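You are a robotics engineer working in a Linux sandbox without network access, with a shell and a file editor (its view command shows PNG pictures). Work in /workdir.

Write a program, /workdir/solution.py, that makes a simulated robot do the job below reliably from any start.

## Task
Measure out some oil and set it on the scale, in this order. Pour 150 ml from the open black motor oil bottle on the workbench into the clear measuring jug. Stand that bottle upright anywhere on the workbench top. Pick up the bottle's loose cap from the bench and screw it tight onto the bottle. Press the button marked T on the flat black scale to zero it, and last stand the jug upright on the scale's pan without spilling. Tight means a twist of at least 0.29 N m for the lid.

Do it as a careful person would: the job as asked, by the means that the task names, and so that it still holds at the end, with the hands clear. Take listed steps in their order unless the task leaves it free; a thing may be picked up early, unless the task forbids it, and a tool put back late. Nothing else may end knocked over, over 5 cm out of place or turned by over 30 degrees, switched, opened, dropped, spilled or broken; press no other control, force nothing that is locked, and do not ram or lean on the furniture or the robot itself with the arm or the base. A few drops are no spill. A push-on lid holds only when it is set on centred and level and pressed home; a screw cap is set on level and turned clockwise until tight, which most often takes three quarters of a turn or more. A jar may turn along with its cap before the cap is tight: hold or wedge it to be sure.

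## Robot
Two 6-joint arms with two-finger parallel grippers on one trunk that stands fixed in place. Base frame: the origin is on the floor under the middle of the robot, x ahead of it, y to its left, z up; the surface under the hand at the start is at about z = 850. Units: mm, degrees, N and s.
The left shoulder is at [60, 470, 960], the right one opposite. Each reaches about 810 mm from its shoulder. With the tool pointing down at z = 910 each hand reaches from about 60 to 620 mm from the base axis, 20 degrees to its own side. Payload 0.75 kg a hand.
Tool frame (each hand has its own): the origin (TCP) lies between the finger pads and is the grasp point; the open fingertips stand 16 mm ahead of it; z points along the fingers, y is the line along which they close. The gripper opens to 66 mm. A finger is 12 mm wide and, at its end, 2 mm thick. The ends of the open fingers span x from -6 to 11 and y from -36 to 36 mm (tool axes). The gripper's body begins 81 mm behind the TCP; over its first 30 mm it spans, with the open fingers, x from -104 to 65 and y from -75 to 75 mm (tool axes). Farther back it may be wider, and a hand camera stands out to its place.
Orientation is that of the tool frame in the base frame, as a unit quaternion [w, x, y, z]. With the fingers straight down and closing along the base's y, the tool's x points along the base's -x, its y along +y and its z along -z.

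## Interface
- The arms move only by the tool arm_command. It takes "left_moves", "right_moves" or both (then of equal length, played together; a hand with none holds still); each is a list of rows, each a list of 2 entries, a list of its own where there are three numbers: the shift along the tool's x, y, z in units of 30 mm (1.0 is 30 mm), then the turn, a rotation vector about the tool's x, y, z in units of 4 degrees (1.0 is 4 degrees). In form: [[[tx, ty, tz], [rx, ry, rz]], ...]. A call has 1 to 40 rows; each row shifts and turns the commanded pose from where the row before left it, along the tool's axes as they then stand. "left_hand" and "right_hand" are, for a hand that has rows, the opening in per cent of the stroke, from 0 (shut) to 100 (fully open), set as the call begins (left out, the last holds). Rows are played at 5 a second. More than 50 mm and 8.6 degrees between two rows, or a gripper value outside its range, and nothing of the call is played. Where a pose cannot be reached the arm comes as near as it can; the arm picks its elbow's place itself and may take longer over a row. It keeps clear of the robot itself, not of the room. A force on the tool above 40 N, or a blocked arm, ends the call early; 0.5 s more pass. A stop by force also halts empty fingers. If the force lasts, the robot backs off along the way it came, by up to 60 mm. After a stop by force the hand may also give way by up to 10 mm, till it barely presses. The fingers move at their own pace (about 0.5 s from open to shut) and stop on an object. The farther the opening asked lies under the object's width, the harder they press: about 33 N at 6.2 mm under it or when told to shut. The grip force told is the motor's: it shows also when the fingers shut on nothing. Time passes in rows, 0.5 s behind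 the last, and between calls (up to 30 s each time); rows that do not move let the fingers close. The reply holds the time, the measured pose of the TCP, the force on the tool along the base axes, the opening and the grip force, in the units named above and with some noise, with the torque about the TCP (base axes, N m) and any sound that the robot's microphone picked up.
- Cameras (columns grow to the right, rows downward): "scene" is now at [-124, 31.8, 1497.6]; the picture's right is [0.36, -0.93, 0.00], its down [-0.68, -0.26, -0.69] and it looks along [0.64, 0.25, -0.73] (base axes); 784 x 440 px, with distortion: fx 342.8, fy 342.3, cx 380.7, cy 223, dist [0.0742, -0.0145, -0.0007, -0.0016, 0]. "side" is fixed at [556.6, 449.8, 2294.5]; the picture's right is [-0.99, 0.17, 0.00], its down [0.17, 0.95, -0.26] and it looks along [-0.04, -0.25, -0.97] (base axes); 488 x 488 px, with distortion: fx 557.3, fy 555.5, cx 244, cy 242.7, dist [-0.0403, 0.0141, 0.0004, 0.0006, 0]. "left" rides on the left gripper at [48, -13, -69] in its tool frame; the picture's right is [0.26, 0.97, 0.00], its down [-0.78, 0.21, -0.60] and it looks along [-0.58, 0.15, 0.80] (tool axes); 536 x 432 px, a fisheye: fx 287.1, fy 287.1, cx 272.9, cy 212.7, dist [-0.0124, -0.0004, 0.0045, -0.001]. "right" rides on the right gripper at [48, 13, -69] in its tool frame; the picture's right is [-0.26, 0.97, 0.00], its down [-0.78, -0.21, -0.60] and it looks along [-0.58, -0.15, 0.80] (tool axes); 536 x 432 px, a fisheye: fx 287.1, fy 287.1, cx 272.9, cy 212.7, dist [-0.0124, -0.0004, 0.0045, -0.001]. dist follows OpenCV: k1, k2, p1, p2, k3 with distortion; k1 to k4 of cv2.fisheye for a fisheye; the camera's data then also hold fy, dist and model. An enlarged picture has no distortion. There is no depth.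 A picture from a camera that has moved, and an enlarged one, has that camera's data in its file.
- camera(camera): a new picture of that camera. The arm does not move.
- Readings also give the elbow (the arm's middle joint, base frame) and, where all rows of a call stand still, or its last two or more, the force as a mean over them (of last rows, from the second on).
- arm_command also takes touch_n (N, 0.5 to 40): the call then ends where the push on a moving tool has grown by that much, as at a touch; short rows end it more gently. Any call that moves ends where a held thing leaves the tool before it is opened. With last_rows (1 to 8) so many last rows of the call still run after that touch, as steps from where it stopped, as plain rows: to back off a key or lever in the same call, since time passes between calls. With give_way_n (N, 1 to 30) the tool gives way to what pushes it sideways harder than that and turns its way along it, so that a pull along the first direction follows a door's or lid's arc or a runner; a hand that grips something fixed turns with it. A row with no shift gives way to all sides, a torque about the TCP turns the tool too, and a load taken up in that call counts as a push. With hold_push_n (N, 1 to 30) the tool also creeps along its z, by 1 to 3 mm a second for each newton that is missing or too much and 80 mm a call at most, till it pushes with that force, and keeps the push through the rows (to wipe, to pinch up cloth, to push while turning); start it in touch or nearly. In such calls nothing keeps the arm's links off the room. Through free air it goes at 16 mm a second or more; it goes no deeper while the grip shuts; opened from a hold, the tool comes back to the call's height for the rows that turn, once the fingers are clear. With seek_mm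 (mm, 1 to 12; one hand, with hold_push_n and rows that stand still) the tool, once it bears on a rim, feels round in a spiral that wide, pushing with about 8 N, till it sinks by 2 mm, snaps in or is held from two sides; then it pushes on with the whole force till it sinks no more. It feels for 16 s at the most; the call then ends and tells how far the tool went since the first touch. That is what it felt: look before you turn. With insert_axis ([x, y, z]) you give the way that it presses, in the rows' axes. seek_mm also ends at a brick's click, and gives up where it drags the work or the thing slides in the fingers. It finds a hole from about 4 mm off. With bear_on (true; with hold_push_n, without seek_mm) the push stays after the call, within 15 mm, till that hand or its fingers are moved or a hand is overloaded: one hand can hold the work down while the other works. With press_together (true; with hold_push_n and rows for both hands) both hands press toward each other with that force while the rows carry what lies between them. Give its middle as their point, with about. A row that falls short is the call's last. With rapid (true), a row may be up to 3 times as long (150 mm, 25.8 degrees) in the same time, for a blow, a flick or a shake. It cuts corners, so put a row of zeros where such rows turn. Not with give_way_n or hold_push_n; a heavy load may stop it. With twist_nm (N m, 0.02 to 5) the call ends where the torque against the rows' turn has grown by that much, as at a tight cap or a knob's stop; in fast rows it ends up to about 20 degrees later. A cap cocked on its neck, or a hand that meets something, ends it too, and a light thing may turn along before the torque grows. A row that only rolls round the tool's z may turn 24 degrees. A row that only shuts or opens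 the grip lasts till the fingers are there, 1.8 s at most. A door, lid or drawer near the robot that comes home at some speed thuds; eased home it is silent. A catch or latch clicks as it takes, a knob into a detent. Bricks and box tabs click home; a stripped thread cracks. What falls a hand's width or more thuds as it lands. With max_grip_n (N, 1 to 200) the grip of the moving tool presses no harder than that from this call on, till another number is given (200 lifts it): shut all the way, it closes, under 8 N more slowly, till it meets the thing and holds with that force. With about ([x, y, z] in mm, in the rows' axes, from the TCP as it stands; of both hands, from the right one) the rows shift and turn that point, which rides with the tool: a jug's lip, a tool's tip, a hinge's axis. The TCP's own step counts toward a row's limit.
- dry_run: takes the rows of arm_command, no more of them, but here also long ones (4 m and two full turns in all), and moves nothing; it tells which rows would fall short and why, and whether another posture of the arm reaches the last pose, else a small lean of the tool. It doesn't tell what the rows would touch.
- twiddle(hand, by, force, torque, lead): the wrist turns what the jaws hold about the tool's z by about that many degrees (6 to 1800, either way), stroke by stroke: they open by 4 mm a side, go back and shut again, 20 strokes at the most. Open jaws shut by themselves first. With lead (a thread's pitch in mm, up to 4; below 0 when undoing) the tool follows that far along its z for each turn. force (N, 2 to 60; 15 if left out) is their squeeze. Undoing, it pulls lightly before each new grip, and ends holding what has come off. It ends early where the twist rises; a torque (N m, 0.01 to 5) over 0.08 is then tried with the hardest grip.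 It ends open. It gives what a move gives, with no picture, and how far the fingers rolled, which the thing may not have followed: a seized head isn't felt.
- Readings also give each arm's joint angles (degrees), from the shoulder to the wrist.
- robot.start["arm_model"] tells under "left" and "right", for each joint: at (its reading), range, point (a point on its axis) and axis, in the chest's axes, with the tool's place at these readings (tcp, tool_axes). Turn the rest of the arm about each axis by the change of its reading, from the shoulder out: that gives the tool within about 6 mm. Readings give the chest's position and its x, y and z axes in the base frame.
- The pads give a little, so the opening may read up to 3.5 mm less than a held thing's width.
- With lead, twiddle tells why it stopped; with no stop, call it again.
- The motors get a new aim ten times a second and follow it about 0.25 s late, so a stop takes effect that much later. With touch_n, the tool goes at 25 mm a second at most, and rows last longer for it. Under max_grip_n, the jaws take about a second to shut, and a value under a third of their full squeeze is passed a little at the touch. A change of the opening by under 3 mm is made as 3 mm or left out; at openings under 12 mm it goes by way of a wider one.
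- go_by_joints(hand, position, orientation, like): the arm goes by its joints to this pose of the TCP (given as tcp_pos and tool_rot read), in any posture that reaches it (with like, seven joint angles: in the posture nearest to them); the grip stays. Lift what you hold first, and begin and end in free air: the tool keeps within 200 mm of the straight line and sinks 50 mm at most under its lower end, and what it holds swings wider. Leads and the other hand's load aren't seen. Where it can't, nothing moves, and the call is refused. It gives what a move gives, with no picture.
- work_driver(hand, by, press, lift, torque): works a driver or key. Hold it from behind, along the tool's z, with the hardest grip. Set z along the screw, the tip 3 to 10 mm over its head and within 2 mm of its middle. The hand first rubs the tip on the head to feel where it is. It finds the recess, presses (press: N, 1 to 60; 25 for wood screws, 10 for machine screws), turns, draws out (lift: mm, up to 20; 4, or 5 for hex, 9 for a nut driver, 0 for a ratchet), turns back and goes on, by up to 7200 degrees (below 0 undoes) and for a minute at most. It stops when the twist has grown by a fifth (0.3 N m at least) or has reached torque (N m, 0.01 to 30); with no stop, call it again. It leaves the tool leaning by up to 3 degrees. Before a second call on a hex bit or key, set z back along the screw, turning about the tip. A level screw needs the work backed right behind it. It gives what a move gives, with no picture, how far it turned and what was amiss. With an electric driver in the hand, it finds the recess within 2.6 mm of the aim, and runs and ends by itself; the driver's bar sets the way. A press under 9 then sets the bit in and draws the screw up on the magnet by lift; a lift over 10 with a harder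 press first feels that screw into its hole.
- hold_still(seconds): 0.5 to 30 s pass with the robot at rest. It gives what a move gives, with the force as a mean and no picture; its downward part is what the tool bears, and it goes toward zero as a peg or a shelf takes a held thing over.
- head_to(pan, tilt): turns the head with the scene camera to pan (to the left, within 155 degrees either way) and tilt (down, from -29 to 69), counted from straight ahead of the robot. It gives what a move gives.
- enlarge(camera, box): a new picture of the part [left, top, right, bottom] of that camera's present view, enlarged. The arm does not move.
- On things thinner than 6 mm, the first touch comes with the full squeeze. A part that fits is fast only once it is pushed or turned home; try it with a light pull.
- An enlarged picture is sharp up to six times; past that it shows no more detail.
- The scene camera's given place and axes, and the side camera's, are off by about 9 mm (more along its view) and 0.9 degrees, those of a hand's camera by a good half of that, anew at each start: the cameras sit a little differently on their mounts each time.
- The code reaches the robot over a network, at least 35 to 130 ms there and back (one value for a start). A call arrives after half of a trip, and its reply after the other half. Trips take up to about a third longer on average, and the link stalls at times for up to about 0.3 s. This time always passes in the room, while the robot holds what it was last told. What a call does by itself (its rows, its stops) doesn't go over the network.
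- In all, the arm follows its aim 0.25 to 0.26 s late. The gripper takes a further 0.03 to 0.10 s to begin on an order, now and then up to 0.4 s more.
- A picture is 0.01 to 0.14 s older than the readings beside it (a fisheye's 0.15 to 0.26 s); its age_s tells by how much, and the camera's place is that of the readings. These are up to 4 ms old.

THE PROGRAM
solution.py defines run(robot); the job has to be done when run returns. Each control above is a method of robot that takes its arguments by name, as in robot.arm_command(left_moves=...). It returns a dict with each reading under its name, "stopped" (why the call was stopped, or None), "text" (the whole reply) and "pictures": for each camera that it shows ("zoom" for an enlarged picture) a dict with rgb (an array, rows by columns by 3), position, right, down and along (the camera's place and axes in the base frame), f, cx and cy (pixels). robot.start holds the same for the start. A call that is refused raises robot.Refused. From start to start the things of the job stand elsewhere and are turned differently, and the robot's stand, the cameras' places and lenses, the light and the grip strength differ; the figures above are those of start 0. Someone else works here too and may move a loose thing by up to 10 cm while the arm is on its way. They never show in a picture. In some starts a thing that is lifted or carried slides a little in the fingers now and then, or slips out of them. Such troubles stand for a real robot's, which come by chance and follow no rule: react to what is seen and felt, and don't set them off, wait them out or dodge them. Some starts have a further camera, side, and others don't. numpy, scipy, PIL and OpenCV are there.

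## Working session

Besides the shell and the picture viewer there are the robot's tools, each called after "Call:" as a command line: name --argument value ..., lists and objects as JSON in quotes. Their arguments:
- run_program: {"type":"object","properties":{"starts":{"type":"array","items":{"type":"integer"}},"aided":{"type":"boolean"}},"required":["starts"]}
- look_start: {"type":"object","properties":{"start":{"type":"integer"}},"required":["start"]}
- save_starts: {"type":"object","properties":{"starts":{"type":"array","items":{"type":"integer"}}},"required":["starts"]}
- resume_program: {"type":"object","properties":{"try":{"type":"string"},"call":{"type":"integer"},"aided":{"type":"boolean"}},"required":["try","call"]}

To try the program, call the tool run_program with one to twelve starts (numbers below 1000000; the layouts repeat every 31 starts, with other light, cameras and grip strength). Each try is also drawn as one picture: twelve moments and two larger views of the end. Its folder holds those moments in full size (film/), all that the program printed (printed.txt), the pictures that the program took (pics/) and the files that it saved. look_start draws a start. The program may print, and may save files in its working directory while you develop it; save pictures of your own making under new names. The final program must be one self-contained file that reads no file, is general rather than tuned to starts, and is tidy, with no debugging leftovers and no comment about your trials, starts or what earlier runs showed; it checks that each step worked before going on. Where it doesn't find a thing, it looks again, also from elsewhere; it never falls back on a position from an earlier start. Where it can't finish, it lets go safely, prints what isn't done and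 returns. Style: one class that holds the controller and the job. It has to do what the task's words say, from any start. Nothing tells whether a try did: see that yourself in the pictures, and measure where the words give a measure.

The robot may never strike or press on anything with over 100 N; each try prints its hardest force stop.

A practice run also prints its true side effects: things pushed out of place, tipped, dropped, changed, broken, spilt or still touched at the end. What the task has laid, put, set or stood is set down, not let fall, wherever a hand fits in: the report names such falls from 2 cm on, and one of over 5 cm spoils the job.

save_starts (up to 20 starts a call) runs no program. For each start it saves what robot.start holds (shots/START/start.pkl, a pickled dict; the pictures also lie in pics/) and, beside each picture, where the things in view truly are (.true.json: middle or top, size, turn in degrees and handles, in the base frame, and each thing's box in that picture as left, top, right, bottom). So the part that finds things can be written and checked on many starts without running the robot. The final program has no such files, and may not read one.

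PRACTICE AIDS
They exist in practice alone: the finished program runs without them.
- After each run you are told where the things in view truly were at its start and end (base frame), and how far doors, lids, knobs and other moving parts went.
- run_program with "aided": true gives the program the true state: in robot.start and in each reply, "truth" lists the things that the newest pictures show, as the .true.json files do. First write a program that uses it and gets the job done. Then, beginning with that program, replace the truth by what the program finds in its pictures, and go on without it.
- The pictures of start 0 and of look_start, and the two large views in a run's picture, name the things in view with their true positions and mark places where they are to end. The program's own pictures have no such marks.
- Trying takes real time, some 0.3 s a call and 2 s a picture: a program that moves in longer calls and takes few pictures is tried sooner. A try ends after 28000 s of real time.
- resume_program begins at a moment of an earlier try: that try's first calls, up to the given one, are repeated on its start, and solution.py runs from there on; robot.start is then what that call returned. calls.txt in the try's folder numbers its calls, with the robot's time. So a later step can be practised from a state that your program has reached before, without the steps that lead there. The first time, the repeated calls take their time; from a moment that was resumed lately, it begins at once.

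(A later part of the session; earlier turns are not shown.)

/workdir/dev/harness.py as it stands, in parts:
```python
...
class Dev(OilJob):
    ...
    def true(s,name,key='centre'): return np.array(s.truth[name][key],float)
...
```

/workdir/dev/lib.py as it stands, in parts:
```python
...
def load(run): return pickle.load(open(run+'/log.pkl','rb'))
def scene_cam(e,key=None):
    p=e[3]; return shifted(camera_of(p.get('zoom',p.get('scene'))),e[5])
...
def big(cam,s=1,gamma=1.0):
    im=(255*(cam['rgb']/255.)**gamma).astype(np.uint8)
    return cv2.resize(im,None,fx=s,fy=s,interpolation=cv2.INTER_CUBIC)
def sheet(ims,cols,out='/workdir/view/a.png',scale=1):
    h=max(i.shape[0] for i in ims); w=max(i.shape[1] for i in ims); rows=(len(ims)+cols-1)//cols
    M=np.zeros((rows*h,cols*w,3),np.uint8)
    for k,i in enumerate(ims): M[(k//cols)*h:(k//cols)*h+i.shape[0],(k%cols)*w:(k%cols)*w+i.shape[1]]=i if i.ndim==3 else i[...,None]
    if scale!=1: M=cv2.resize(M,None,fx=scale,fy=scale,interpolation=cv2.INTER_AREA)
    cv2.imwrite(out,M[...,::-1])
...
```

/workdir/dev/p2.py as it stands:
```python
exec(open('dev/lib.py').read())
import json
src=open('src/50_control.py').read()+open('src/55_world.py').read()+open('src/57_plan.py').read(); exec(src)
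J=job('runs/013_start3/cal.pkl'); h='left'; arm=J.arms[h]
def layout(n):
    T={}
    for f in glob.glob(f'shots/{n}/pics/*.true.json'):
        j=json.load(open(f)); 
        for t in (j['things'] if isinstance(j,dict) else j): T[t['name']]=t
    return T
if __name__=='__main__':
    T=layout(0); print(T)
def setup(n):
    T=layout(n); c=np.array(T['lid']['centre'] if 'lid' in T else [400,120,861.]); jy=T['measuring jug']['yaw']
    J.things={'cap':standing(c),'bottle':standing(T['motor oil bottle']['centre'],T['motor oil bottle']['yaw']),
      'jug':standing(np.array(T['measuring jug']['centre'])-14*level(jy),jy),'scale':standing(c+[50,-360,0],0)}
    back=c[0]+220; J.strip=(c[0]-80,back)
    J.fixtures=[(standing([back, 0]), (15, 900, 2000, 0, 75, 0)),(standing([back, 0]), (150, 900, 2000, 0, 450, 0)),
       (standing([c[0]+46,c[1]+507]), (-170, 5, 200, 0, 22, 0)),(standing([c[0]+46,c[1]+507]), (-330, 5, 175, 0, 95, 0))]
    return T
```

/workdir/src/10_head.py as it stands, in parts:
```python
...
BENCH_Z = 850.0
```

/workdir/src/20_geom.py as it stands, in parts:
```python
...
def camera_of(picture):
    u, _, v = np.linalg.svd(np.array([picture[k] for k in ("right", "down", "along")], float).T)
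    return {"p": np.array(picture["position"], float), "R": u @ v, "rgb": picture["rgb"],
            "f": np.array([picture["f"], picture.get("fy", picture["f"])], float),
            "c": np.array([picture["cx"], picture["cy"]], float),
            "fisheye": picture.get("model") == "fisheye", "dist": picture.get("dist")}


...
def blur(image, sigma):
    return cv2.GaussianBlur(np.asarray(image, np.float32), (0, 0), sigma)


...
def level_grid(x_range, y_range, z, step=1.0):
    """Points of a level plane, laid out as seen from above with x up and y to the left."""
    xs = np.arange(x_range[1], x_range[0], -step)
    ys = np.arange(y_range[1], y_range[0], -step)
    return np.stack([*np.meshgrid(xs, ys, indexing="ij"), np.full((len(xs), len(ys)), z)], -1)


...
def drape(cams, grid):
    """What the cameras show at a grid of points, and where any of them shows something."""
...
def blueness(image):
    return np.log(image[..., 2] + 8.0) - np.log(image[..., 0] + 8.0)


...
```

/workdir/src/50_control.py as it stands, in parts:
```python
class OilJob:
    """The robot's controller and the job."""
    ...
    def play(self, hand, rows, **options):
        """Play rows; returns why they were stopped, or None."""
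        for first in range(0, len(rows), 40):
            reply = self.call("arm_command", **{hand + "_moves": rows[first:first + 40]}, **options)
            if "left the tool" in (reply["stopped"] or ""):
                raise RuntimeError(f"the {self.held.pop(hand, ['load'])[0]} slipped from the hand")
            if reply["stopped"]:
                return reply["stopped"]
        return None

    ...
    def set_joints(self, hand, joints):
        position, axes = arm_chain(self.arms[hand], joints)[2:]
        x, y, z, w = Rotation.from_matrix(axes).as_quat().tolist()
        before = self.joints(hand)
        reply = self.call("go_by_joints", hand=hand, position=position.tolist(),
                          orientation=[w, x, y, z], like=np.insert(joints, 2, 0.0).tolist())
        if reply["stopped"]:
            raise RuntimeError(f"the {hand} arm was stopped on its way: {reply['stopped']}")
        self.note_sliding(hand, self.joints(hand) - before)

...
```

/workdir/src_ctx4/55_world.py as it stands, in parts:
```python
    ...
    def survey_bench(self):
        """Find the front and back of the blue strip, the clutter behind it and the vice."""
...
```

```bash
cd /workdir; grep -E "^ID|TEXT|Error" runs/023_start100/out.txt | sed 's/  */ /g' | cut -c1-150
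```

```text
ID (35, 0, -25) err [-2.9 -1.4 -0.1] rot [0.1 0.2 0.3] dq [ 0.3 -0.5 0.9 0.1 -0.2 0.6] load [-0.4 0.2 -0.4 0. 0. 0.1]
ID (0, 0, -18) err [ 2. 0.6 -3.3] rot [ 0.1 0.5 -0.2] dq [-0.3 0.6 -0.3 0.1 0.2 -0.4] load [-0.4 0.2 0.9 0. 0.1 0.1]
ID (0, 0, -10) err [-0.4 0.3 0.6] rot [ 0.2 0.2 -0.3] dq [-0.1 0.3 -0.6 -0. 0.7 -0.3] load [-0.4 1.4 0.9 0. 0.1 0.1]
ID (0, 0, -10) err [ 0.9 -0.2 -1.9] rot [-0. -0.1 0.1] dq [ 0. 0. 0.2 -0.1 -0.4 -0. ] load [-0.4 1.9 0.7 0. 0.1 0.1]
ID (0, 0, 3) err [ 0.1 -0. 0.8] rot [-0.2 -0.4 0.1] dq [ 0. -0.3 0.4 -0.1 -0.5 -0. ] load [-0.4 1.9 -0.1 0. -0.1 0.1]
ID (0, 0, 3) err [-0.3 0.2 3.3] rot [-0.1 -0.4 0.1] dq [ 0. -0.1 -0.3 -0.1 0.2 -0. ] load [-0.4 1.9 -0.2 0. -0.1 0.1]
ID (0, 0, 10) err [-0. 0.2 -0.3] rot [0.2 0.2 0.1] dq [ 0. 0.3 -0.4 -0.1 0.5 -0. ] load [-0.4 0.5 -0.1 0. -0.1 0.1]
ID (0, 0, -10) err [ 1.2 -0.2 -4. ] rot [ 0.2 0.3 -0.3] dq [-0.1 0.6 0. -0. 0.1 -0.4] load [-0.4 1.7 0.8 0. 0.1 0.1]
ID (0, 10, 0) err [-1.3 -0.9 0.1] rot [-0.1 -0.1 0.1] dq [ 0.1 -0.1 0.2 0.1 -0.1 0.3] load [0.2 1.6 0.5 0. 0.1 0.1]
ID (0, -10, 0) err [-0.1 2. 5.2] rot [-0.2 -0.3 0.1] dq [-0.2 -0.3 -0.5 -0. 0.5 -0.2] load [ 0.3 0.3 -0. 0. -0.1 -0.1]
ID (-10, 0, 0) err [ 1.6 -1.6 -3.8] rot [0.3 0.4 0.1] dq [ 0. 0.8 -0.6 -0. 0.4 0.1] load [-0.5 0.3 0.3 0. 0.1 -0.1]
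ID (10, 0, 0) err [-2. 0.1 2.7] rot [-0.2 -0.4 0.1] dq [ 0.1 -0.7 0.7 -0. -0.4 0.1] load [-0.5 0.3 0.3 0. -0.1 -0.1]
ID (0, 0, -40) err [ 0.7 -0.6 -2.7] rot [ 0.1 0.1 -0.3] dq [ 0. 0.3 0.2 -0. -0.2 -0.3] load [-0.5 2.1 0.5 0. 0.1 -0.1]
ID (2, 0, 0) err [-0.6 -0.2 1. ] rot [-0.2 -0.3 -0. ] dq [ 0.1 -0.3 0.3 0.1 -0.2 -0.1] load [-0.5 2.1 0.5 0. 0.1 -0.1]
ID (-2, 0, 0) err [ 0.9 0.7 -0.2] rot [0. 0. 0.1] dq [-0.2 0.2 -0.2 0.1 0.2 -0.1] load [-0.5 2.1 0.5 0. 0.1 -0.1]
ID (0, 0, -2) err [-0.5 0.3 3.2] rot [-0.2 -0.2 0.2] dq [-0.1 -0.3 -0.1 0.1 0.2 -0. ] load [-0.5 2.1 0.5 0. 0.1 -0.1]
ID (0, 0, 40) err [-3.1 -0.5 6.4] rot [-0.4 -0.9 -0.2] dq [ 0.2 -1.1 0.5 -0. -0.3 0.1] load [-0.5 2.1 0.1 0. -0.1 -0.1]
ID (0, 0, 0) err [-1.8 -1. 1.2] rot [-0.2 -0.2 -0.2] dq [ 0.2 -0.5 0.4 -0. -0.2 0.1] load [-0.5 -0.2 0.1 0. -0.1 -0.1]
ID (0, 0, 0) err [ 0.5 -0.2 -0.8] rot [ 0.1 0.1 -0. ] dq [-0.1 0.4 -0.5 -0. 0.4 -0.1] load [-0.5 -0.2 0.1 0. -0.1 -0.1]
ID (0, 0, 0) err [ 1.3 0.6 -1.5] rot [-0. 0.4 0.1] dq [-0.3 0.4 -0.4 0.2 0.4 -0.2] load [-0.5 -0.2 0.1 0. -0.1 -0.1]
ID (35, 0, -25) err [-2.4 -0.7 3.2] rot [-0. -0.2 -0.4] dq [ 0.2 -0.6 0. -0.3 0.3 0.1] load [0.1 1.2 0.9 0. 0.1 0.1]
ID (0, 0, -18) err [0.4 0.1 1. ] rot [ 0. -0.3 0.2] dq [ 0.1 0. -0.1 0.5 -0.1 -0.7] load [ 0.1 0.2 -0.4 0. 0.2 0.1]
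ID (0, 0, -10) err [-0.1 0.5 0.1] rot [-0.1 -0. 0.2] dq [ 0.1 -0.1 0. 0.6 -0.1 -0.5] load [ 0.1 0.2 -0.3 0. 0.2 0.1]
ID (0, 0, -10) err [ 0.8 -0.2 1.5] rot [ 0. 0.3 -0.3] dq [-0.2 -0.1 -0.4 -1. 0.8 0.9] load [ 0.1 0. -0.5 0. 0.2 0.1]
ID (0, 0, 3) err [ 1.2 1.1 -0.7] rot [-0.3 -0.1 0.2] dq [-0.1 0.2 0.1 0.1 -0.6 0. ] load [ 0.1 0. -0.5 -0. 0.2 -0.1]
ID (0, 0, 3) err [-0.4 -0.6 -3.8] rot [ 0.2 0.4 -0.3] dq [ 0.1 0.3 0.1 -0.2 0.1 0.1] load [ 0.1 0. -0.5 -0. 0.4 -0.1]
ID (0, 0, 10) err [-0.8 0.3 -0.2] rot [-0. -0.2 0.2] dq [ 0.3 -0.1 0.2 0.9 -0.2 -0.9] load [ 0.1 1.2 0.7 -0. -0.1 -0.1]
ID (0, 0, -10) err [-0.3 -0.5 4.4] rot [-0.2 -0.4 0.2] dq [ 0.3 -0.4 -0.4 0.9 0.4 -0.9] load [ 0.1 0.3 0.7 -0. 0.2 -0.1]
ID (0, 10, 0) err [ 0.1 -0.7 -2.9] rot [ 0.1 0.4 -0.1] dq [-0.1 0.2 0.1 -0.4 0.1 0.3] load [ 0.2 0.3 -0.2 -0.1 0.2 0. ]
ID (0, -10, 0) err [-0.2 1.2 2.4] rot [-0.3 -0.2 -0.2] dq [-0.4 -0.3 0. -1.4 -0.1 1.2] load [-0. 0.3 0.6 -0.1 0.2 0. ]
ID (-10, 0, 0) err [ 1.7 -0.6 -3.7] rot [0.6 0.3 0.2] dq [ 0. 0.6 -0.3 0.4 0.3 -0.5] load [-0.2 1.2 -0.4 -0. 0.2 -0.1]
ID (10, 0, 0) err [-1.6 0.2 3.5] rot [-0.3 -0.4 -0. ] dq [ 0.2 -0.5 0.1 0.3 -0. -0.4] load [ 0.3 -0.1 0.4 0.1 0.2 0.1]
ID (0, 0, -40) err [ 0. -0.6 1.7] rot [-0.3 -0.2 -0.1] dq [-0. -0. -0.1 -0.2 -0.3 0.2] load [ 0.3 0.4 -0. 0.1 0.1 0.1]
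ID (2, 0, 0) err [-0.2 -0. 0.6] rot [-0.1 -0.1 -0.1] dq [-0.1 -0.1 0. -0.4 0. 0.2] load [ 0.3 0.4 -0. 0.1 0.1 0.1]
ID (-2, 0, 0) err [ 2.5 2. -1.7] rot [0.2 0.4 0.3] dq [-0.3 0.2 -0.2 0. 0.4 0. ] load [ 0.3 0.4 -0. 0.1 0.1 0.1]
ID (0, 0, -2) err [0.3 0.6 1.1] rot [-0. -0.2 -0. ] dq [-0.1 -0.1 -0.1 -0.2 0.1 0. ] load [ 0.3 0.4 -0. 0.1 0.2 0.1]
ID (0, 0, 40) err [-0.5 -1. -5.7] rot [0.2 0.4 0.1] dq [ 0.3 0.5 0.4 0.5 -0.3 -0.5] load [ 0.3 1.3 0.7 0.1 -0.1 0.1]
ID (0, 0, 0) err [ 0.2 -0.4 -0.2] rot [ 0.2 0.4 -0.1] dq [-0. -0.1 -0.1 -0.2 0.8 0.1] load [ 0.3 1.3 0.7 0.1 -0.1 0.1]
ID (0, 0, 0) err [ 0.3 -0.2 2. ] rot [-0.3 -0.2 -0.1] dq [-0. -0.1 -0.1 -0.3 0.1 0.3] load [ 0.3 1.3 0.7 0.1 -0.1 0.1]
ID (0, 0, 0) err [-0.8 0.8 0.2] rot [-0.1 -0.1 -0.1] dq [-0.1 -0.1 0.3 -0.5 -0.3 0.3] load [ 0.3 1.3 0.7 0.1 -0.1 0.1]
ID (35, 0, -25) err [-0.4 2.3 1.4] rot [-0.1 0.1 0.1] dq [-0.3 -0.2 -0.1 -0. 0.3 -0.3] load [-0.3 -0.4 0.6 0.2 0.2 0. ]
ID (0, 0, -18) err [ 2.4 -1.5 -3.5] rot [ 0. 0.3 -0.4] dq [-0. 0.6 0.1 -0. -0.2 -0.5] load [-0.3 -0.4 -0.1 0.2 0.1 0. ]
ID (0, 0, -10) err [-0.7 0.3 -0.4] rot [ 0.4 0.1 -0.1] dq [ 0.2 -0. 0.2 -0.3 0.1 0. ] load [-0.3 1.6 0.1 0.2 0.1 0. ]
ID (0, 0, -10) err [ 0.3 -0.6 -0.4] rot [ 0.2 -0.3 0.3] dq [ 0.2 -0.1 0.2 -0.3 -0.3 0.5] load [-0.3 1.6 0. 0.2 0.1 0. ]
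ID (0, 0, 3) err [-1. 0.3 -0.8] rot [-0. 0. -0.1] dq [-0. -0.3 0.5 0.1 -0.2 -0.1] load [-0.3 1.6 0.8 0.2 -0.1 0. ]
ID (0, 0, 3) err [-0.5 0.1 3.2] rot [-0.4 -0.4 0. ] dq [-0. -0.4 -0.2 0.1 0. -0.1] load [-0.3 1.6 0.5 0.2 -0.1 0. ]
ID (0, 0, 10) err [-0. -0.1 -0.4] rot [ 0.1 0.2 -0.1] dq [-0. 0.1 -0.1 -0. 0.1 -0.1] load [-0.3 1.6 0.2 0.2 -0.1 0. ]
ID (0, 0, -10) err [ 0.7 -1.4 -1.5] rot [ 0.4 0.3 -0.3] dq [ 0.3 0.5 -0.3 -0.2 0.2 -0.1] load [-0.3 1.6 -0. 0.2 0.1 0. ]
ID (0, 10, 0) err [-0.1 0.3 -1.1] rot [ 0.1 -0.3 0.3] dq [ 0. -0.2 0.5 -0.2 -0.4 0.3] load [ 0.4 1.3 -0. 0.2 0.1 0. ]
ID (0, -10, 0) err [-0.8 2.5 4.1] rot [-0.5 -0.6 -0.1] dq [-0.3 -0.8 0.2 0.1 -0.2 -0.5] load [ 0. 1.3 0.4 0.2 0.1 -0. ]
ID (-10, 0, 0) err [ 2.5 -1.1 -3.1] rot [ 0.2 0.6 -0.1] dq [-0.1 0.8 -0.4 0.1 0.2 -0.2] load [-0.2 1.3 -0.2 0.2 0.1 0. ]
ID (10, 0, 0) err [-1.7 -1.1 3. ] rot [-0.3 -0.2 0. ] dq [ 0.3 -0.3 -0.2 -0. 0.1 0.2] load [-0.2 0.2 0.6 0.2 0.1 0. ]
ID (0, 0, -40) err [ 0.5 -0.6 -1.8] rot [0.2 0.3 0. ] dq [ 0.1 0.3 -0. -0.1 -0. 0. ] load [-0.2 0.2 -0.1 0.2 0.1 0. ]
ID (2, 0, 0) err [ 0.6 -0.8 1.6] rot [-0.2 -0.5 0. ] dq [ 0.1 -0.1 -0.2 -0.2 -0.1 0.1] load [-0.2 0.2 -0.1 0.2 0.1 0. ]
ID (-2, 0, 0) err [ 0.6 0.4 -2.2] rot [0.3 0.2 0. ] dq [-0. 0.2 0.2 -0.2 -0. -0.1] load [-0.2 0.2 -0.1 0.2 0.1 0. ]
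ID (0, 0, -2) err [0.5 0.5 0.3] rot [ 0.1 -0.1 0. ] dq [-0. -0. -0. -0.2 0.1 -0.1] load [-0.2 0.2 -0.1 0.2 0.1 0. ]
ID (0, 0, 40) err [-1.8 2.9 0.7] rot [-0.3 -0.2 0. ] dq [-0.3 -0.8 0.8 0.1 -0.3 -0.3] load [-0.2 0.2 -0.1 0.2 -0.1 0. ]
ID (0, 0, 0) err [-0.1 -1.1 1.2] rot [-0. -0.3 -0.1] dq [ 0.2 -0. -0.2 -0.1 0. 0.1] load [-0.2 0.2 -0.1 0.2 -0.1 0. ]
ID (0, 0, 0) err [ 0.1 0.1 -0.4] rot [0.2 0.4 0. ] dq [-0. 0.3 -0.3 -0. 0.4 -0.1] load [-0.2 0.2 -0.1 0.2 -0.1 0. ]
ID (0, 0, 0) err [ 0.4 0. -2.4] rot [0.3 0.5 0. ] dq [-0. 0.3 0.1 -0. 0.2 -0.1] load [-0.2 0.2 -0.1 0.2 -0.1 0. ]
```

```bash
cd /workdir; grep -E "SNAP" runs/020_start106/out.txt; grep -n -A45 "STEP cap_bottle" runs/020_start106/out.txt | sed -e "s/arm_command //; s/go_by_joints/gbj/; s/  */ /g; s/'//g" | cut -c1-190
```

```text
SNAP prepare at call 68
SNAP pour_oil at call 145
SNAP stand_bottle at call 169
SNAP cap_bottle at call 391
105:=== STEP cap_bottle t 231.3 real 395
106- > find bottle [420.1 297.7 850. ] 144.5
107- > cap_on_neck None
108- > find cap [301.6 314.3 850. ] 0.0
109-#181 t=249.9 l n=1 {left_hand: 93.93939393939394} p=[ 273.5 619.2 1197.7] q=[-34.5 -12.6 76.3 -3.7 116.9 -1.5] F=[-4.2, -4.5, -6.3] M=[0.23, -0.38, -0.02] o=62.1 g=0.1
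110-#182 t=251.9 gbj l n=0 p=[ 305.4 315.1 1139.3] q=[ 23.6 -28.3 106. 10.7 78. -30.7] F=[8.9, -2.5, 9.0] M=[0.25, 0.35, -0.02] o=62.1 g=0.0
111-#183 t=254.5 l n=10 p=[302.4 311.5 927.7] q=[ 24.3 -22.8 144.9 23.3 33.2 -50.7] F=[1.1, 1.5, 7.9] M=[0.14, 0.34, -0.14] o=62.1 g=0.0
112-#184 t=255.3 l n=1 p=[301.7 311.7 922.3] q=[ 24.3 -21.9 145.2 23.5 32.9 -51.1] F=[2.0, 0.6, 6.7] M=[0.03, 0.36, -0.09] o=62.1 g=0.1
113- > look_down_at cap [301.3 316.6 850. ] 0.0
114-#187 t=257.6 l n=2 p=[300.9 316.5 905. ] q=[ 23.3 -19.6 147.3 27. 29.6 -55.8] F=[0.0, -1.5, 6.2] M=[0.08, 0.17, -0.07] o=62.1 g=0.1
115-#188 t=258.4 l n=1 p=[300.8 317.1 902.7] q=[ 23.1 -19.3 147.5 27.4 29.4 -56.1] F=[0.9, -0.5, 7.8] M=[0.08, 0.42, -0.21] o=62.1 g=0.1
116-#189 t=259.4 l n=2 {touch_n: 14.0} p=[302.8 317.3 893.2] q=[ 23.1 -17.4 148.2 29.6 27.1 -58.6] F=[2.4, 1.0, 8.9] M=[0.03, 0.36, -0.23] o=62.1 g=0.0
117-#190 t=260.5 l n=2 {touch_n: 14.0} p=[302.3 315.9 882.5] q=[ 23. -15.4 149.3 34.5 24.7 -64.1] F=[2.6, 0.5, 8.0] M=[0.01, 0.39, -0.2] o=62.1 g=0.1
118-#191 t=261.5 l n=2 {touch_n: 14.0} p=[301.2 316.6 871.9] q=[ 23.2 -13.5 150.5 38.7 22.1 -68.5] F=[2.9, -0.1, 7.2] M=[0.01, 0.41, -0.2] o=62.1 g=0.1
119-#192 t=263.5 l n=6 {left_hand: 0.0} p=[300.7 316.7 870.8] q=[ 23.2 -13.3 150.6 39. 22.1 -69. ] F=[1.0, 0.4, 4.0] M=[0.02, 0.08, -0.07] o=38.6 g=20.8
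120-#193 t=264.7 l n=3 p=[295.6 318.6 880.8] q=[ 23.2 -16. 149.7 31.7 26. -61.4] F=[-0.8, -2.5, -11.5] M=[-0.06, -0.35, 0.19] o=38.6 g=21.1
121-#194 t=265.5 l n=1 p=[298.4 317.7 888. ] q=[ 23.1 -17. 149. 31. 26.8 -60.4] F=[-0.8, -2.1, -11.8] M=[-0.09, -0.37, 0.2] o=38.6 g=21.5
122-#195 t=268.3 l n=11 p=[326.4 436.9 896.2] q=[-12.5 -15.4 146.3 39.1 43.3 -97.6] F=[-9.7, -5.2, -2.3] M=[0.21, -0.28, 0.21] o=38.6 g=20.9
123-#196 t=269.1 l n=1 p=[327.5 439. 892.7] q=[-13. -13.9 145.6 38.6 43.9 -97.9] F=[-9.9, -4.5, -1.7] M=[0.17, -0.29, 0.31] o=38.6 g=20.6
124-#197 t=270.3 l n=3 p=[330.7 441.9 881.1] q=[ -13. -11.3 145.7 39.6 41.8 -100.3] F=[1.5, 0.7, 7.3] M=[-0.18, 0.3, -0.25] o=38.6 g=21.3
125-#198 t=272.5 l n=6 {touch_n: 8.0} p=[327. 440.3 871.2] q=[ -13.1 -10.1 147.3 42.5 39.9 -103.6] F=[-4.4, -2.0, -2.3] M=[0.24, -0.41, 0.22] o=38.6 g=20.7
126-#198 TEXT ["stopped in row 6 (left hand): the force on the tool changed by as much as was asked; the commanded pose now lies on the rows line, as far along as the tool got"] stopped in r
127-#199 t=274.1 l n=4 {left_hand: 100.0} p=[325.7 440.5 871.1] q=[ -13.1 -10.1 147.3 41.8 40.2 -102.9] F=[-6.1, -1.8, -2.2] M=[0.2, -0.28, 0.26] o=65.6 g=0.0
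128-#200 t=275.5 l n=4 p=[322.7 439.4 890.4] q=[-13.1 -13.7 145.4 36.8 45.1 -96.2] F=[0.3, -1.0, -11.2] M=[0.17, -0.32, 0.2] o=65.6 g=0.1
129-#201 t=279.4 l n=16 p=[ 321.4 438.8 1148.5] q=[-12.8 -28. 104.5 23.4 90.1 -64.9] F=[-6.9, -4.5, -11.5] M=[0.18, -0.37, 0.16] o=65.6 g=0.1
130-#202 t=281.2 gbj l n=0 p=[ 273.8 618. 1196.2] q=[-34.2 -12.7 76.7 -3.6 116.8 -2.2] F=[-7.2, -4.7, -14.5] M=[0.14, -0.38, -0.09] o=65.6 g=0.2
131- > find cap [326.9 438.1 850. ] 0.0
132-#208 t=283.7 l n=1 {left_hand: 93.93939393939394} p=[ 273.9 618.6 1196.9] q=[-34.3 -12.6 76.5 -3.7 116.9 -1.9] F=[-5.8, -5.5, -10.5] M=[0.28, -0.24, -0.03] o=61.6 g=0.0
133-#209 t=285.4 gbj l n=0 p=[ 331.2 439.3 1139.1] q=[ 7.3 -13.6 89.3 -3.6 106.3 -1.5] F=[12.5, -1.2, 10.5] M=[0.14, 0.41, 0.05] o=61.6 g=0.0
134-#210 t=288.0 l n=10 p=[329.3 436.5 931.5] q=[ 8. -12.1 128.4 -3.8 62.5 -1.1] F=[0.9, 0.4, 7.7] M=[0.14, 0.35, -0.06] o=61.6 g=0.1
135-#211 t=288.8 l n=1 p=[326.8 436.5 923.9] q=[ 8. -11.1 129. -3.7 62. -1.1] F=[1.2, -1.0, 7.0] M=[0.18, 0.45, 0.06] o=61.6 g=0.0
136- > look_down_at cap [326.7 439.1 850. ] 0.0
137-#214 t=291.3 l n=2 p=[326.4 439.3 905.2] q=[ 7.4 -9.2 131.3 -3.7 57.9 -1.5] F=[1.6, -1.5, 7.5] M=[0.04, 0.43, 0.07] o=61.6 g=0.1
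138-#215 t=292.4 l n=2 {touch_n: 14.0} p=[327.1 439.7 892.2] q=[ 7.4 -7.2 132.2 -3.7 55.6 -1.8] F=[2.8, 0.6, 7.2] M=[0.07, 0.43, -0.01] o=61.6 g=0.0
139-#216 t=293.4 l n=2 {touch_n: 14.0} p=[327.1 439.2 880.7] q=[ 7.4 -6. 133.6 -3.6 52.5 -1.8] F=[2.2, -0.7, 7.7] M=[0.12, 0.41, -0.01] o=61.6 g=0.0
140-#217 t=294.6 l n=2 {touch_n: 14.0} p=[326.8 439.4 867.9] q=[ 7.3 -3.9 134.3 -3.6 50.2 -1.7] F=[2.4, 0.4, 7.0] M=[0.09, 0.43, -0.02] o=61.6 g=0.0
141-#218 t=296.6 l n=6 {left_hand: 0.0} p=[326.7 439.3 866.5] q=[ 7.5 -3.7 134.4 -3.8 50. -1.5] F=[6.8, 1.2, 10.9] M=[-0.2, 0.52, 0.0] o=38.1 g=21.2
142-#219 t=298.0 l n=4 p=[321.8 439.2 882. ] q=[ 7.5 -5.8 133.1 -3.7 54.9 -1.7] F=[-1.1, -1.2, -11.1] M=[0.04, -0.41, -0.06] o=38.1 g=20.5
143-#220 t=302.0 l n=17 p=[ 323.6 440.3 1150.6] q=[ 7.3 -16.1 89.3 -3.6 106.3 -1.6] F=[-10.2, -0.4, -12.0] M=[0.07, -0.43, 0.03] o=38.1 g=20.4
144-#221 t=304.9 gbj l n=0 p=[ 420.8 298.8 1139.9] q=[ 26.4 11.4 59.5 -3.7 110.1 158.2] F=[-15.1, 9.3, -14.6] M=[-0.19, -0.4, -0.09] o=38.1 g=21.0
145-#222 t=305.7 l n=1 p=[ 424. 295.5 1118.1] q=[ 26.6 11.3 64. -3.7 106.4 159.1] F=[17.8, -7.3, 10.4] M=[0.2, 0.32, -0.03] o=38.1 g=21.3
146-#223 t=306.5 l n=1 p=[ 422.2 296.1 1121.2] q=[ 26.6 10.5 64.5 -3.7 105.9 159. ] F=[16.3, -7.9, 8.1] M=[0.03, 0.28, 0.02] o=38.1 g=21.2
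147-#224 t=307.3 l n=1 p=[ 420. 297.1 1124.3] q=[ 26.7 9.5 65.3 -3.7 105.3 158.9] F=[18.8, -9.3, 11.1] M=[0.08, 0.41, 0.04] o=38.1 g=21.1
148- > look_down_at bottle [420.6 297.5 850. ] 142.8
149-#229 t=311.8 l n=4 p=[ 422.1 296.6 1103.2] q=[ 26.6 8.9 70.3 -3.7 100.9 158.8] F=[13.9, -8.8, 8.9] M=[0.14, 0.28, 0.04] o=38.1 g=20.9
150-#230 t=312.6 l n=1 p=[ 422.8 297.8 1101.9] q=[ 26.4 8.8 70.7 -3.7 100.6 158.6] F=[14.5, -8.7, 8.4] M=[0.19, 0.37, 0.06] o=38.1 g=20.8
```

```bash
cd /workdir; cat > dev/v17.py <<'EOF'
exec(open('dev/lib.py').read())
ims=[]
for run,tag,k in (('020_start101','zero_scale',1),('020_start106','cap_bottle',-3),('020_start103','zero_scale',1),('020_start103','display',-1)):
    L=[e for e in load('runs/'+run) if e[1]==tag and 'zoom' in e[3]]
    print(run,tag,[e[0] for e in L][:40])
    ims.append(big(scene_cam(L[k]),1,0.7))
sheet(ims,2)
EOF
python3 dev/v17.py
```

```text
020_start101 zero_scale [220, 221, 222, 223, 224, 231, 239, 240, 241, 242, 243, 250]
020_start106 cap_bottle [171, 172, 173, 174, 175, 177, 178, 179, 180, 204, 205, 206, 207, 243, 244, 245, 246, 248, 249, 250, 251, 264, 270, 271, 272, 273, 275, 276, 277, 278, 291, 293, 294, 295, 296, 298, 299, 300, 301, 331]
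020_start103 zero_scale [218, 219, 220, 221, 222, 229]
020_start103 display [306]
```

View /workdir/view/a.png

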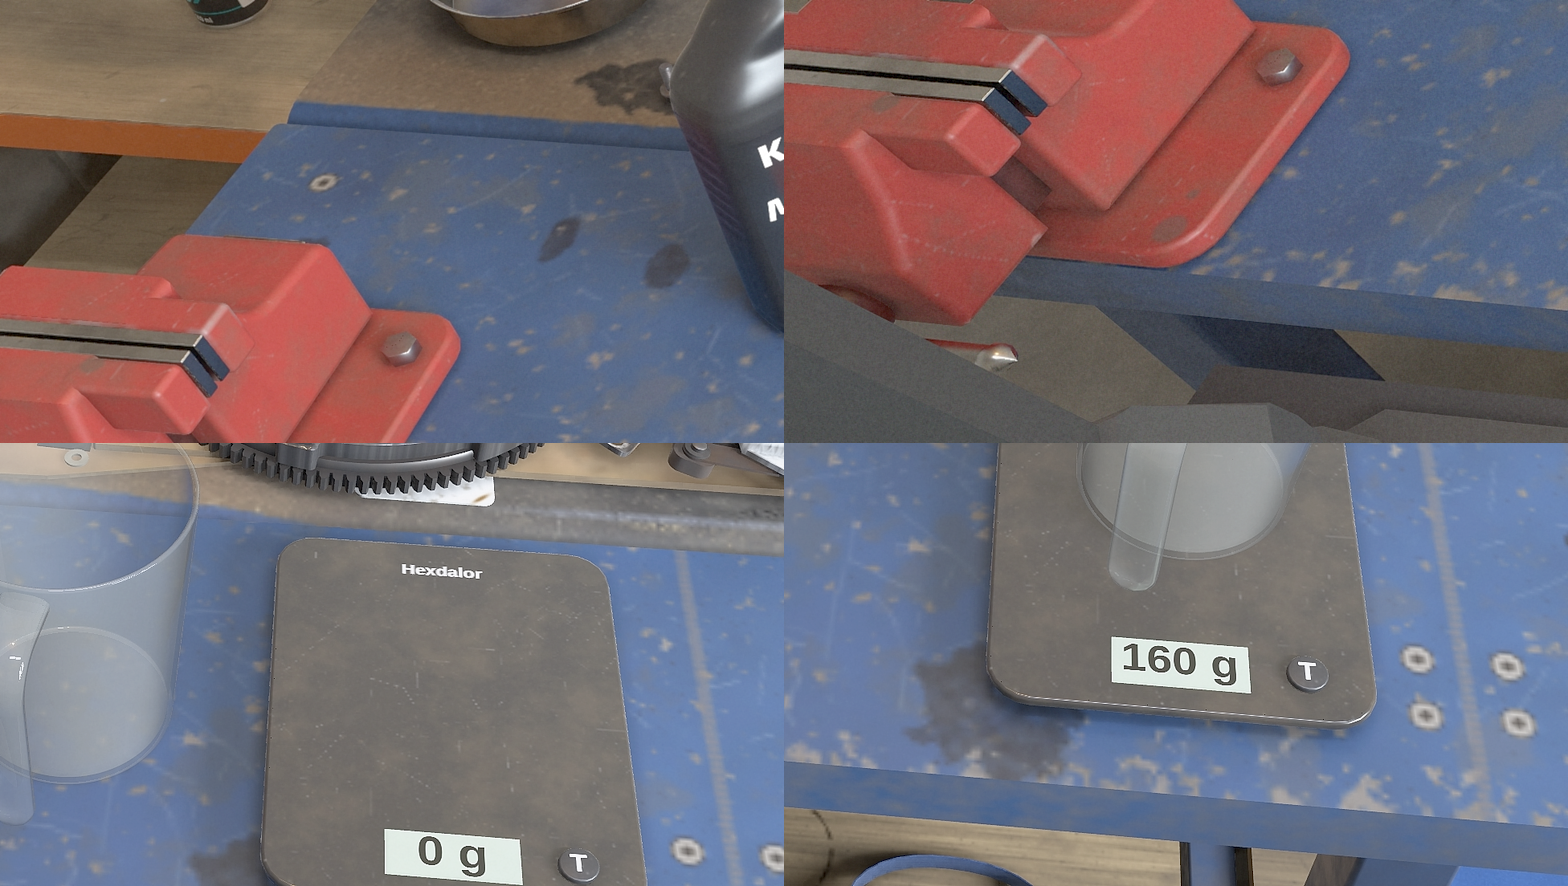

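```bash
cd /workdir; cat dev/t_search.py; cat dev/p10.py | head -60; ls shots | tr '\n' ' '; ls shots/0 shots/0/pics; cat shots/0/pics/000_scene.true.json | head -c 1500
```

```text
exec(open('/workdir/dev/lib.py').read())
import json
NAMES={'cap':'lid','bottle':'motor oil bottle','jug':'measuring jug','scale':'parts scale pan'}
def truepose(t,k):
    o=t[NAMES[k]]
    if k=='scale': return standing(np.array(o['top'])-[18,0,0],0)
    p=standing(o['centre'],o['yaw']); return nudged(p,np.array([-14.,0,0,0,0,0])) if k=='jug' else p
if __name__=='__main__':
  for r in sorted(glob.glob('runs/013_*')):
    L=load(r); e=[e for e in L if e[1]=='over'][0]; cam=scene_cam(e); cx=e[4]['lid']['centre'][0]; print(r)
    for k in THINGS:
        t=time.time(); f=search(cam,THINGS[k],(cx-70,cx+210),(-450,700),5,4); q=truepose(e[4],k); t=time.time()-t
        z=scene_cam([e for e in L if e[1]==k][0]); t2=time.time(); out=[]
        for c in (q[0]+[6,5,0],q[0]+[50,40,0]):
            p=search(z,THINGS[k],(c[0]-14,c[0]+14),(c[1]-14,c[1]+14),2,1)[0]; p,sh=fit_outline([z],THINGS[k],p,[10,10,0,0,0,10*(k!='cap')],(5,3,2,1.2)); out.append((round(gap(p,q)[0],1),round(gap(p,q)[1],1),round(sh,2)))
        print('  ',k,round(t,1),[(int(gap(p,q)[0]),int(gap(p,q)[1])) for p in f],round(time.time()-t2,1),np.array(out).tolist())
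__name__='x'; exec(open('dev/p2.py').read().replace("open('src/50_control.py').read()+open('src/55_world.py').read()+open('src/57_plan.py').read()","''.join(open(f).read() for f in sorted(glob.glob('src/[5-9]*.py')))"))
if len(sys.argv)>1:
  for n in range(31):
    setup(n); t0=time.time(); W=J.pour_ways(); P=J.place_for_bottle(W); B=J.things['bottle']
    c0=J.choose_grasp('bottle',J.bottle_options(P),50)
    J.things['bottle']=P
    g=compose(P,SIDE_GRASP); q0=arm_joints(arm,(P[0]+UP*295,tool_axes(heading_of(P),10))); q1=arm_joints(arm,raised(g,185))
    low=min(J.room(placed(arm_chain(arm,q0+(q1-q0)*s)[2:],OPEN_HAND)) for s in np.linspace(0,1,20))
    j=J.choose_grasp('jug',J.jug_options(placed(J.things['scale'],PAN)),55)
    cp=J.carry_path('jug',J.things['jug'],j[2],(16,40,80))
    st=[blend(a,b,s) for a,b in zip(cp,cp[1:]) for s in np.linspace(0,1,8)]
    print(n,J.things['jug'][0][:2],[round(w[0],1) for w in W[:4]],W[0][1][1:],P[0][:2],round(J.rate_side_grasp(P,W),1),c0 and (c0[0][0],round(180-tilt_of(c0[1]))),'swing',round(low),round(J.ease('left',q0[None]),1),'jug',j and (j[0][0],round(180-tilt_of(j[1]))),'lift',cp[0][0][2]-868,'room',round(min(J.room(placed(p,thing_points('jug')),['jug','bench']) for p in st)),round(min(J.room(placed(compose(p,j[1]),OPEN_HAND),['jug','bench']) for p in st)),round(time.time()-t0,1))
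0 1 10 11 12 13 14 15 16 17 18 19 2 20 21 22 23 24 25 26 27 28 29 3 30 4 5 6 7 8 9 shots/0:
pics
start.pkl

shots/0/pics:
000_left.json
000_left.png
000_left.true.json
000_right.json
000_right.png
000_right.true.json
000_scene.json
000_scene.png
000_scene.true.json
000_side.json
000_side.png
000_side.true.json
{"time_s": 0.0, "things": [{"name": "motor oil bottle", "centre": [473.0, 503.0, 961.0], "size": [117.0, 58.0, 223.0], "yaw": -159.0, "tilt": 0, "foot_top_z": [850.0, 1073.0], "box": [264, 124, 302, 210]}, {"name": "measuring jug", "centre": [404.0, 122.0, 922.0], "size": [173.0, 120.0, 145.0], "yaw": 29.0, "tilt": 0, "foot_top_z": [850.0, 995.0], "handles": [[474.0, 161.0, 930.0]], "box": [395, 187, 454, 272]}, {"name": "parts scale tare button", "centre": [314.0, -145.0, 869.0], "handles": [[314.0, -145.0, 871.0]], "moves": "slides", "axis": [0.0, 0.0, -1.0], "now": -0.0, "shut_open": [0.0, 2.0], "box": [530, 309, 540, 317]}, {"name": "parts scale pan", "top": [418.0, -90.0, 868.0], "size": [146.0, 140.0], "yaw": -90.0}, {"name": "lid", "centre": [350.0, 270.0, 861.0], "size": [40.0, 40.0, 22.0], "yaw": -90.0, "tilt": 0, "foot_top_z": [850.0, 872.0], "box": [343, 239, 359, 257]}, {"name": "plastic tag", "centre": [581.0, -319.0, 851.0], "size": [68.0, 21.0, 1.0], "yaw": -90.0, "tilt": 0, "foot_top_z": [850.0, 851.0], "box": [599, 241, 632, 251]}, {"name": "terminal clamp bolt", "centre": [631.0, -438.0, 861.0], "moves": "turns", "axis": [0.99, -0.14, 0.0], "pivot": [626.0, -437.0, 861.0], "now": -0.0, "shut_open": [0.0, 720.0], "box": [668, 236, 677, 246]}, {"name": "battery terminal clamp", "centre": [632.0, -458.0, 859.0], "size": [80.0, 26.0, 13.0], "yaw": -98.0, "tilt": 0, "foot_top_z": [853.0, 866.0], "box": [662, 232, 706, 250]}, {"name": "red box flap", "centre":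 [62
```

```bash
cd /workdir; cat > dev/v18.py <<'EOF'
exec(open('dev/lib.py').read())
import json
def cams():
    for n in range(31):
        S=pickle.load(open(f'shots/{n}/start.pkl','rb')); T={t['name']:t for t in json.load(open(f'shots/{n}/pics/000_scene.true.json'))['things']}
        yield f's{n}',camera_of(S['pictures']['scene']),T
    for r in sorted(glob.glob('runs/020_*')):
        e=[e for e in load(r) if e[1]=='prepare' and 'scene' in e[3]][-1]; yield r[-3:],scene_cam(e),e[4]
if __name__=='__main__':
    ims=[]
    for n,cam,T in cams():
        J=OilJob.__new__(OilJob); J.look=lambda:cam; J.survey_bench(); cx=T['lid']['centre'][0]
        print(n,int(cx),np.round(np.array(J.strip)-cx),len(J.fixtures),end=' | ')
        if n in('110','106','s17','s4'):
            grid=level_grid((100,850),(-450,900),BENCH_Z,3.0); im,seen=drape([cam],grid); blue=blueness(blur(im,1.0)); m=(blue>0.4*np.percentile(blue[seen],90))&seen
            ims+=[im.astype(np.uint8),(m*255).astype(np.uint8)]
    sheet(ims,4)
EOF
python3 dev/v18.py
```

```text
s0 350 [-101.  188.] 4 | s1 300 [-102.  178.] 4 | s2 350 [-89. 191.] 4 | s3 300 [-96. 175.] 4 | s4 350 [-89. 191.] 4 | s5 350 [-83. 188.] 4 | s6 350 [-89. 206.] 4 | s7 350 [-98. 185.] 4 | s8 350 [-104.  176.] 4 | s9 350 [-104.  179.] 4 | s10 350 [-80. 218.] 4 | s11 350 [-98. 182.] 4 | s12 350 [-92. 185.] 4 | s13 300 [-75. 205.] 4 | s14 350 [-83. 197.] 4 | s15 350 [-86. 206.] 4 | s16 300 [-87. 202.] 4 | s17 400 [ 47. 180.] 4 | s18 350 [-79. 221.] 4 | Traceback (most recent call last):
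  File "/workdir/dev/v18.py", line 12, in <module>
    J=OilJob.__new__(OilJob); J.look=lambda:cam; J.survey_bench(); cx=T['lid']['centre'][0]
                                                                      ~^^^^^^^
KeyError: 'lid'
```

View /workdir/view/a.png

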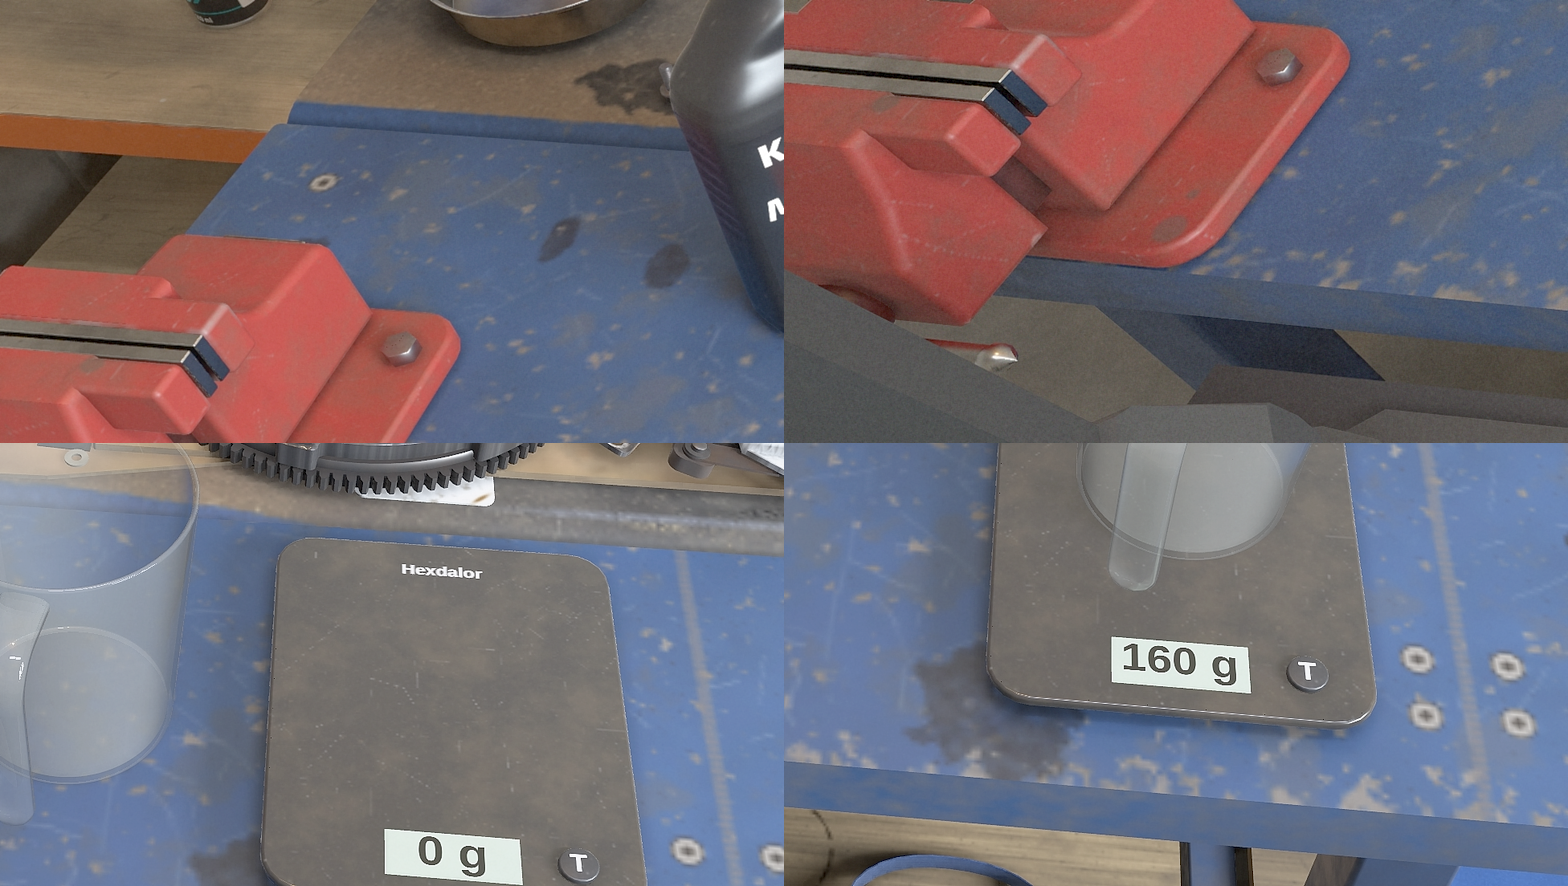

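```bash
cd /workdir; sed -i "s/cx=T\['lid'\]\['centre'\]\[0\]/cx=T['parts scale pan']['top'][0]-68/" dev/v18.py; python3 dev/v18.py
```

```text
s0 350 [-101.  188.] 4 | s1 300 [-102.  178.] 4 | s2 350 [-89. 191.] 4 | s3 300 [-96. 175.] 4 | s4 350 [-89. 191.] 4 | s5 350 [-83. 188.] 4 | s6 350 [-89. 206.] 4 | s7 350 [-98. 185.] 4 | s8 350 [-104.  176.] 4 | s9 350 [-104.  179.] 4 | s10 350 [-80. 218.] 4 | s11 350 [-98. 182.] 4 | s12 350 [-92. 185.] 4 | s13 300 [-75. 205.] 4 | s14 350 [-83. 197.] 4 | s15 350 [-86. 206.] 4 | s16 300 [-87. 202.] 4 | s17 400 [ 47. 180.] 4 | s18 350 [-79. 221.] 4 | s19 450 [ 75. 208.] 6 | s20 450 [ 81. 217.] 6 | s21 300 [-72. 220.] 4 | s22 350 [-89. 200.] 4 | s23 450 [-102.    7.] 4 | s24 350 [-86. 188.] 4 | s25 300 [-102.  169.] 4 | s26 350 [-83. 203.] 4 | s27 350 [-101.  185.] 4 | s28 450 [ 75. 190.] 6 | s29 350 [-80. 194.] 4 | s30 450 [ 54. 199.] 4 | 100 350 [-92. 182.] 4 | 101 350 [-89. 188.] 4 | 103 350 [-98. 185.] 4 | 106 300 [-84. 187.] 4 | 110 400 [ 56. 195.] 6 | 114 300 [-78. 205.] 4 | 
```

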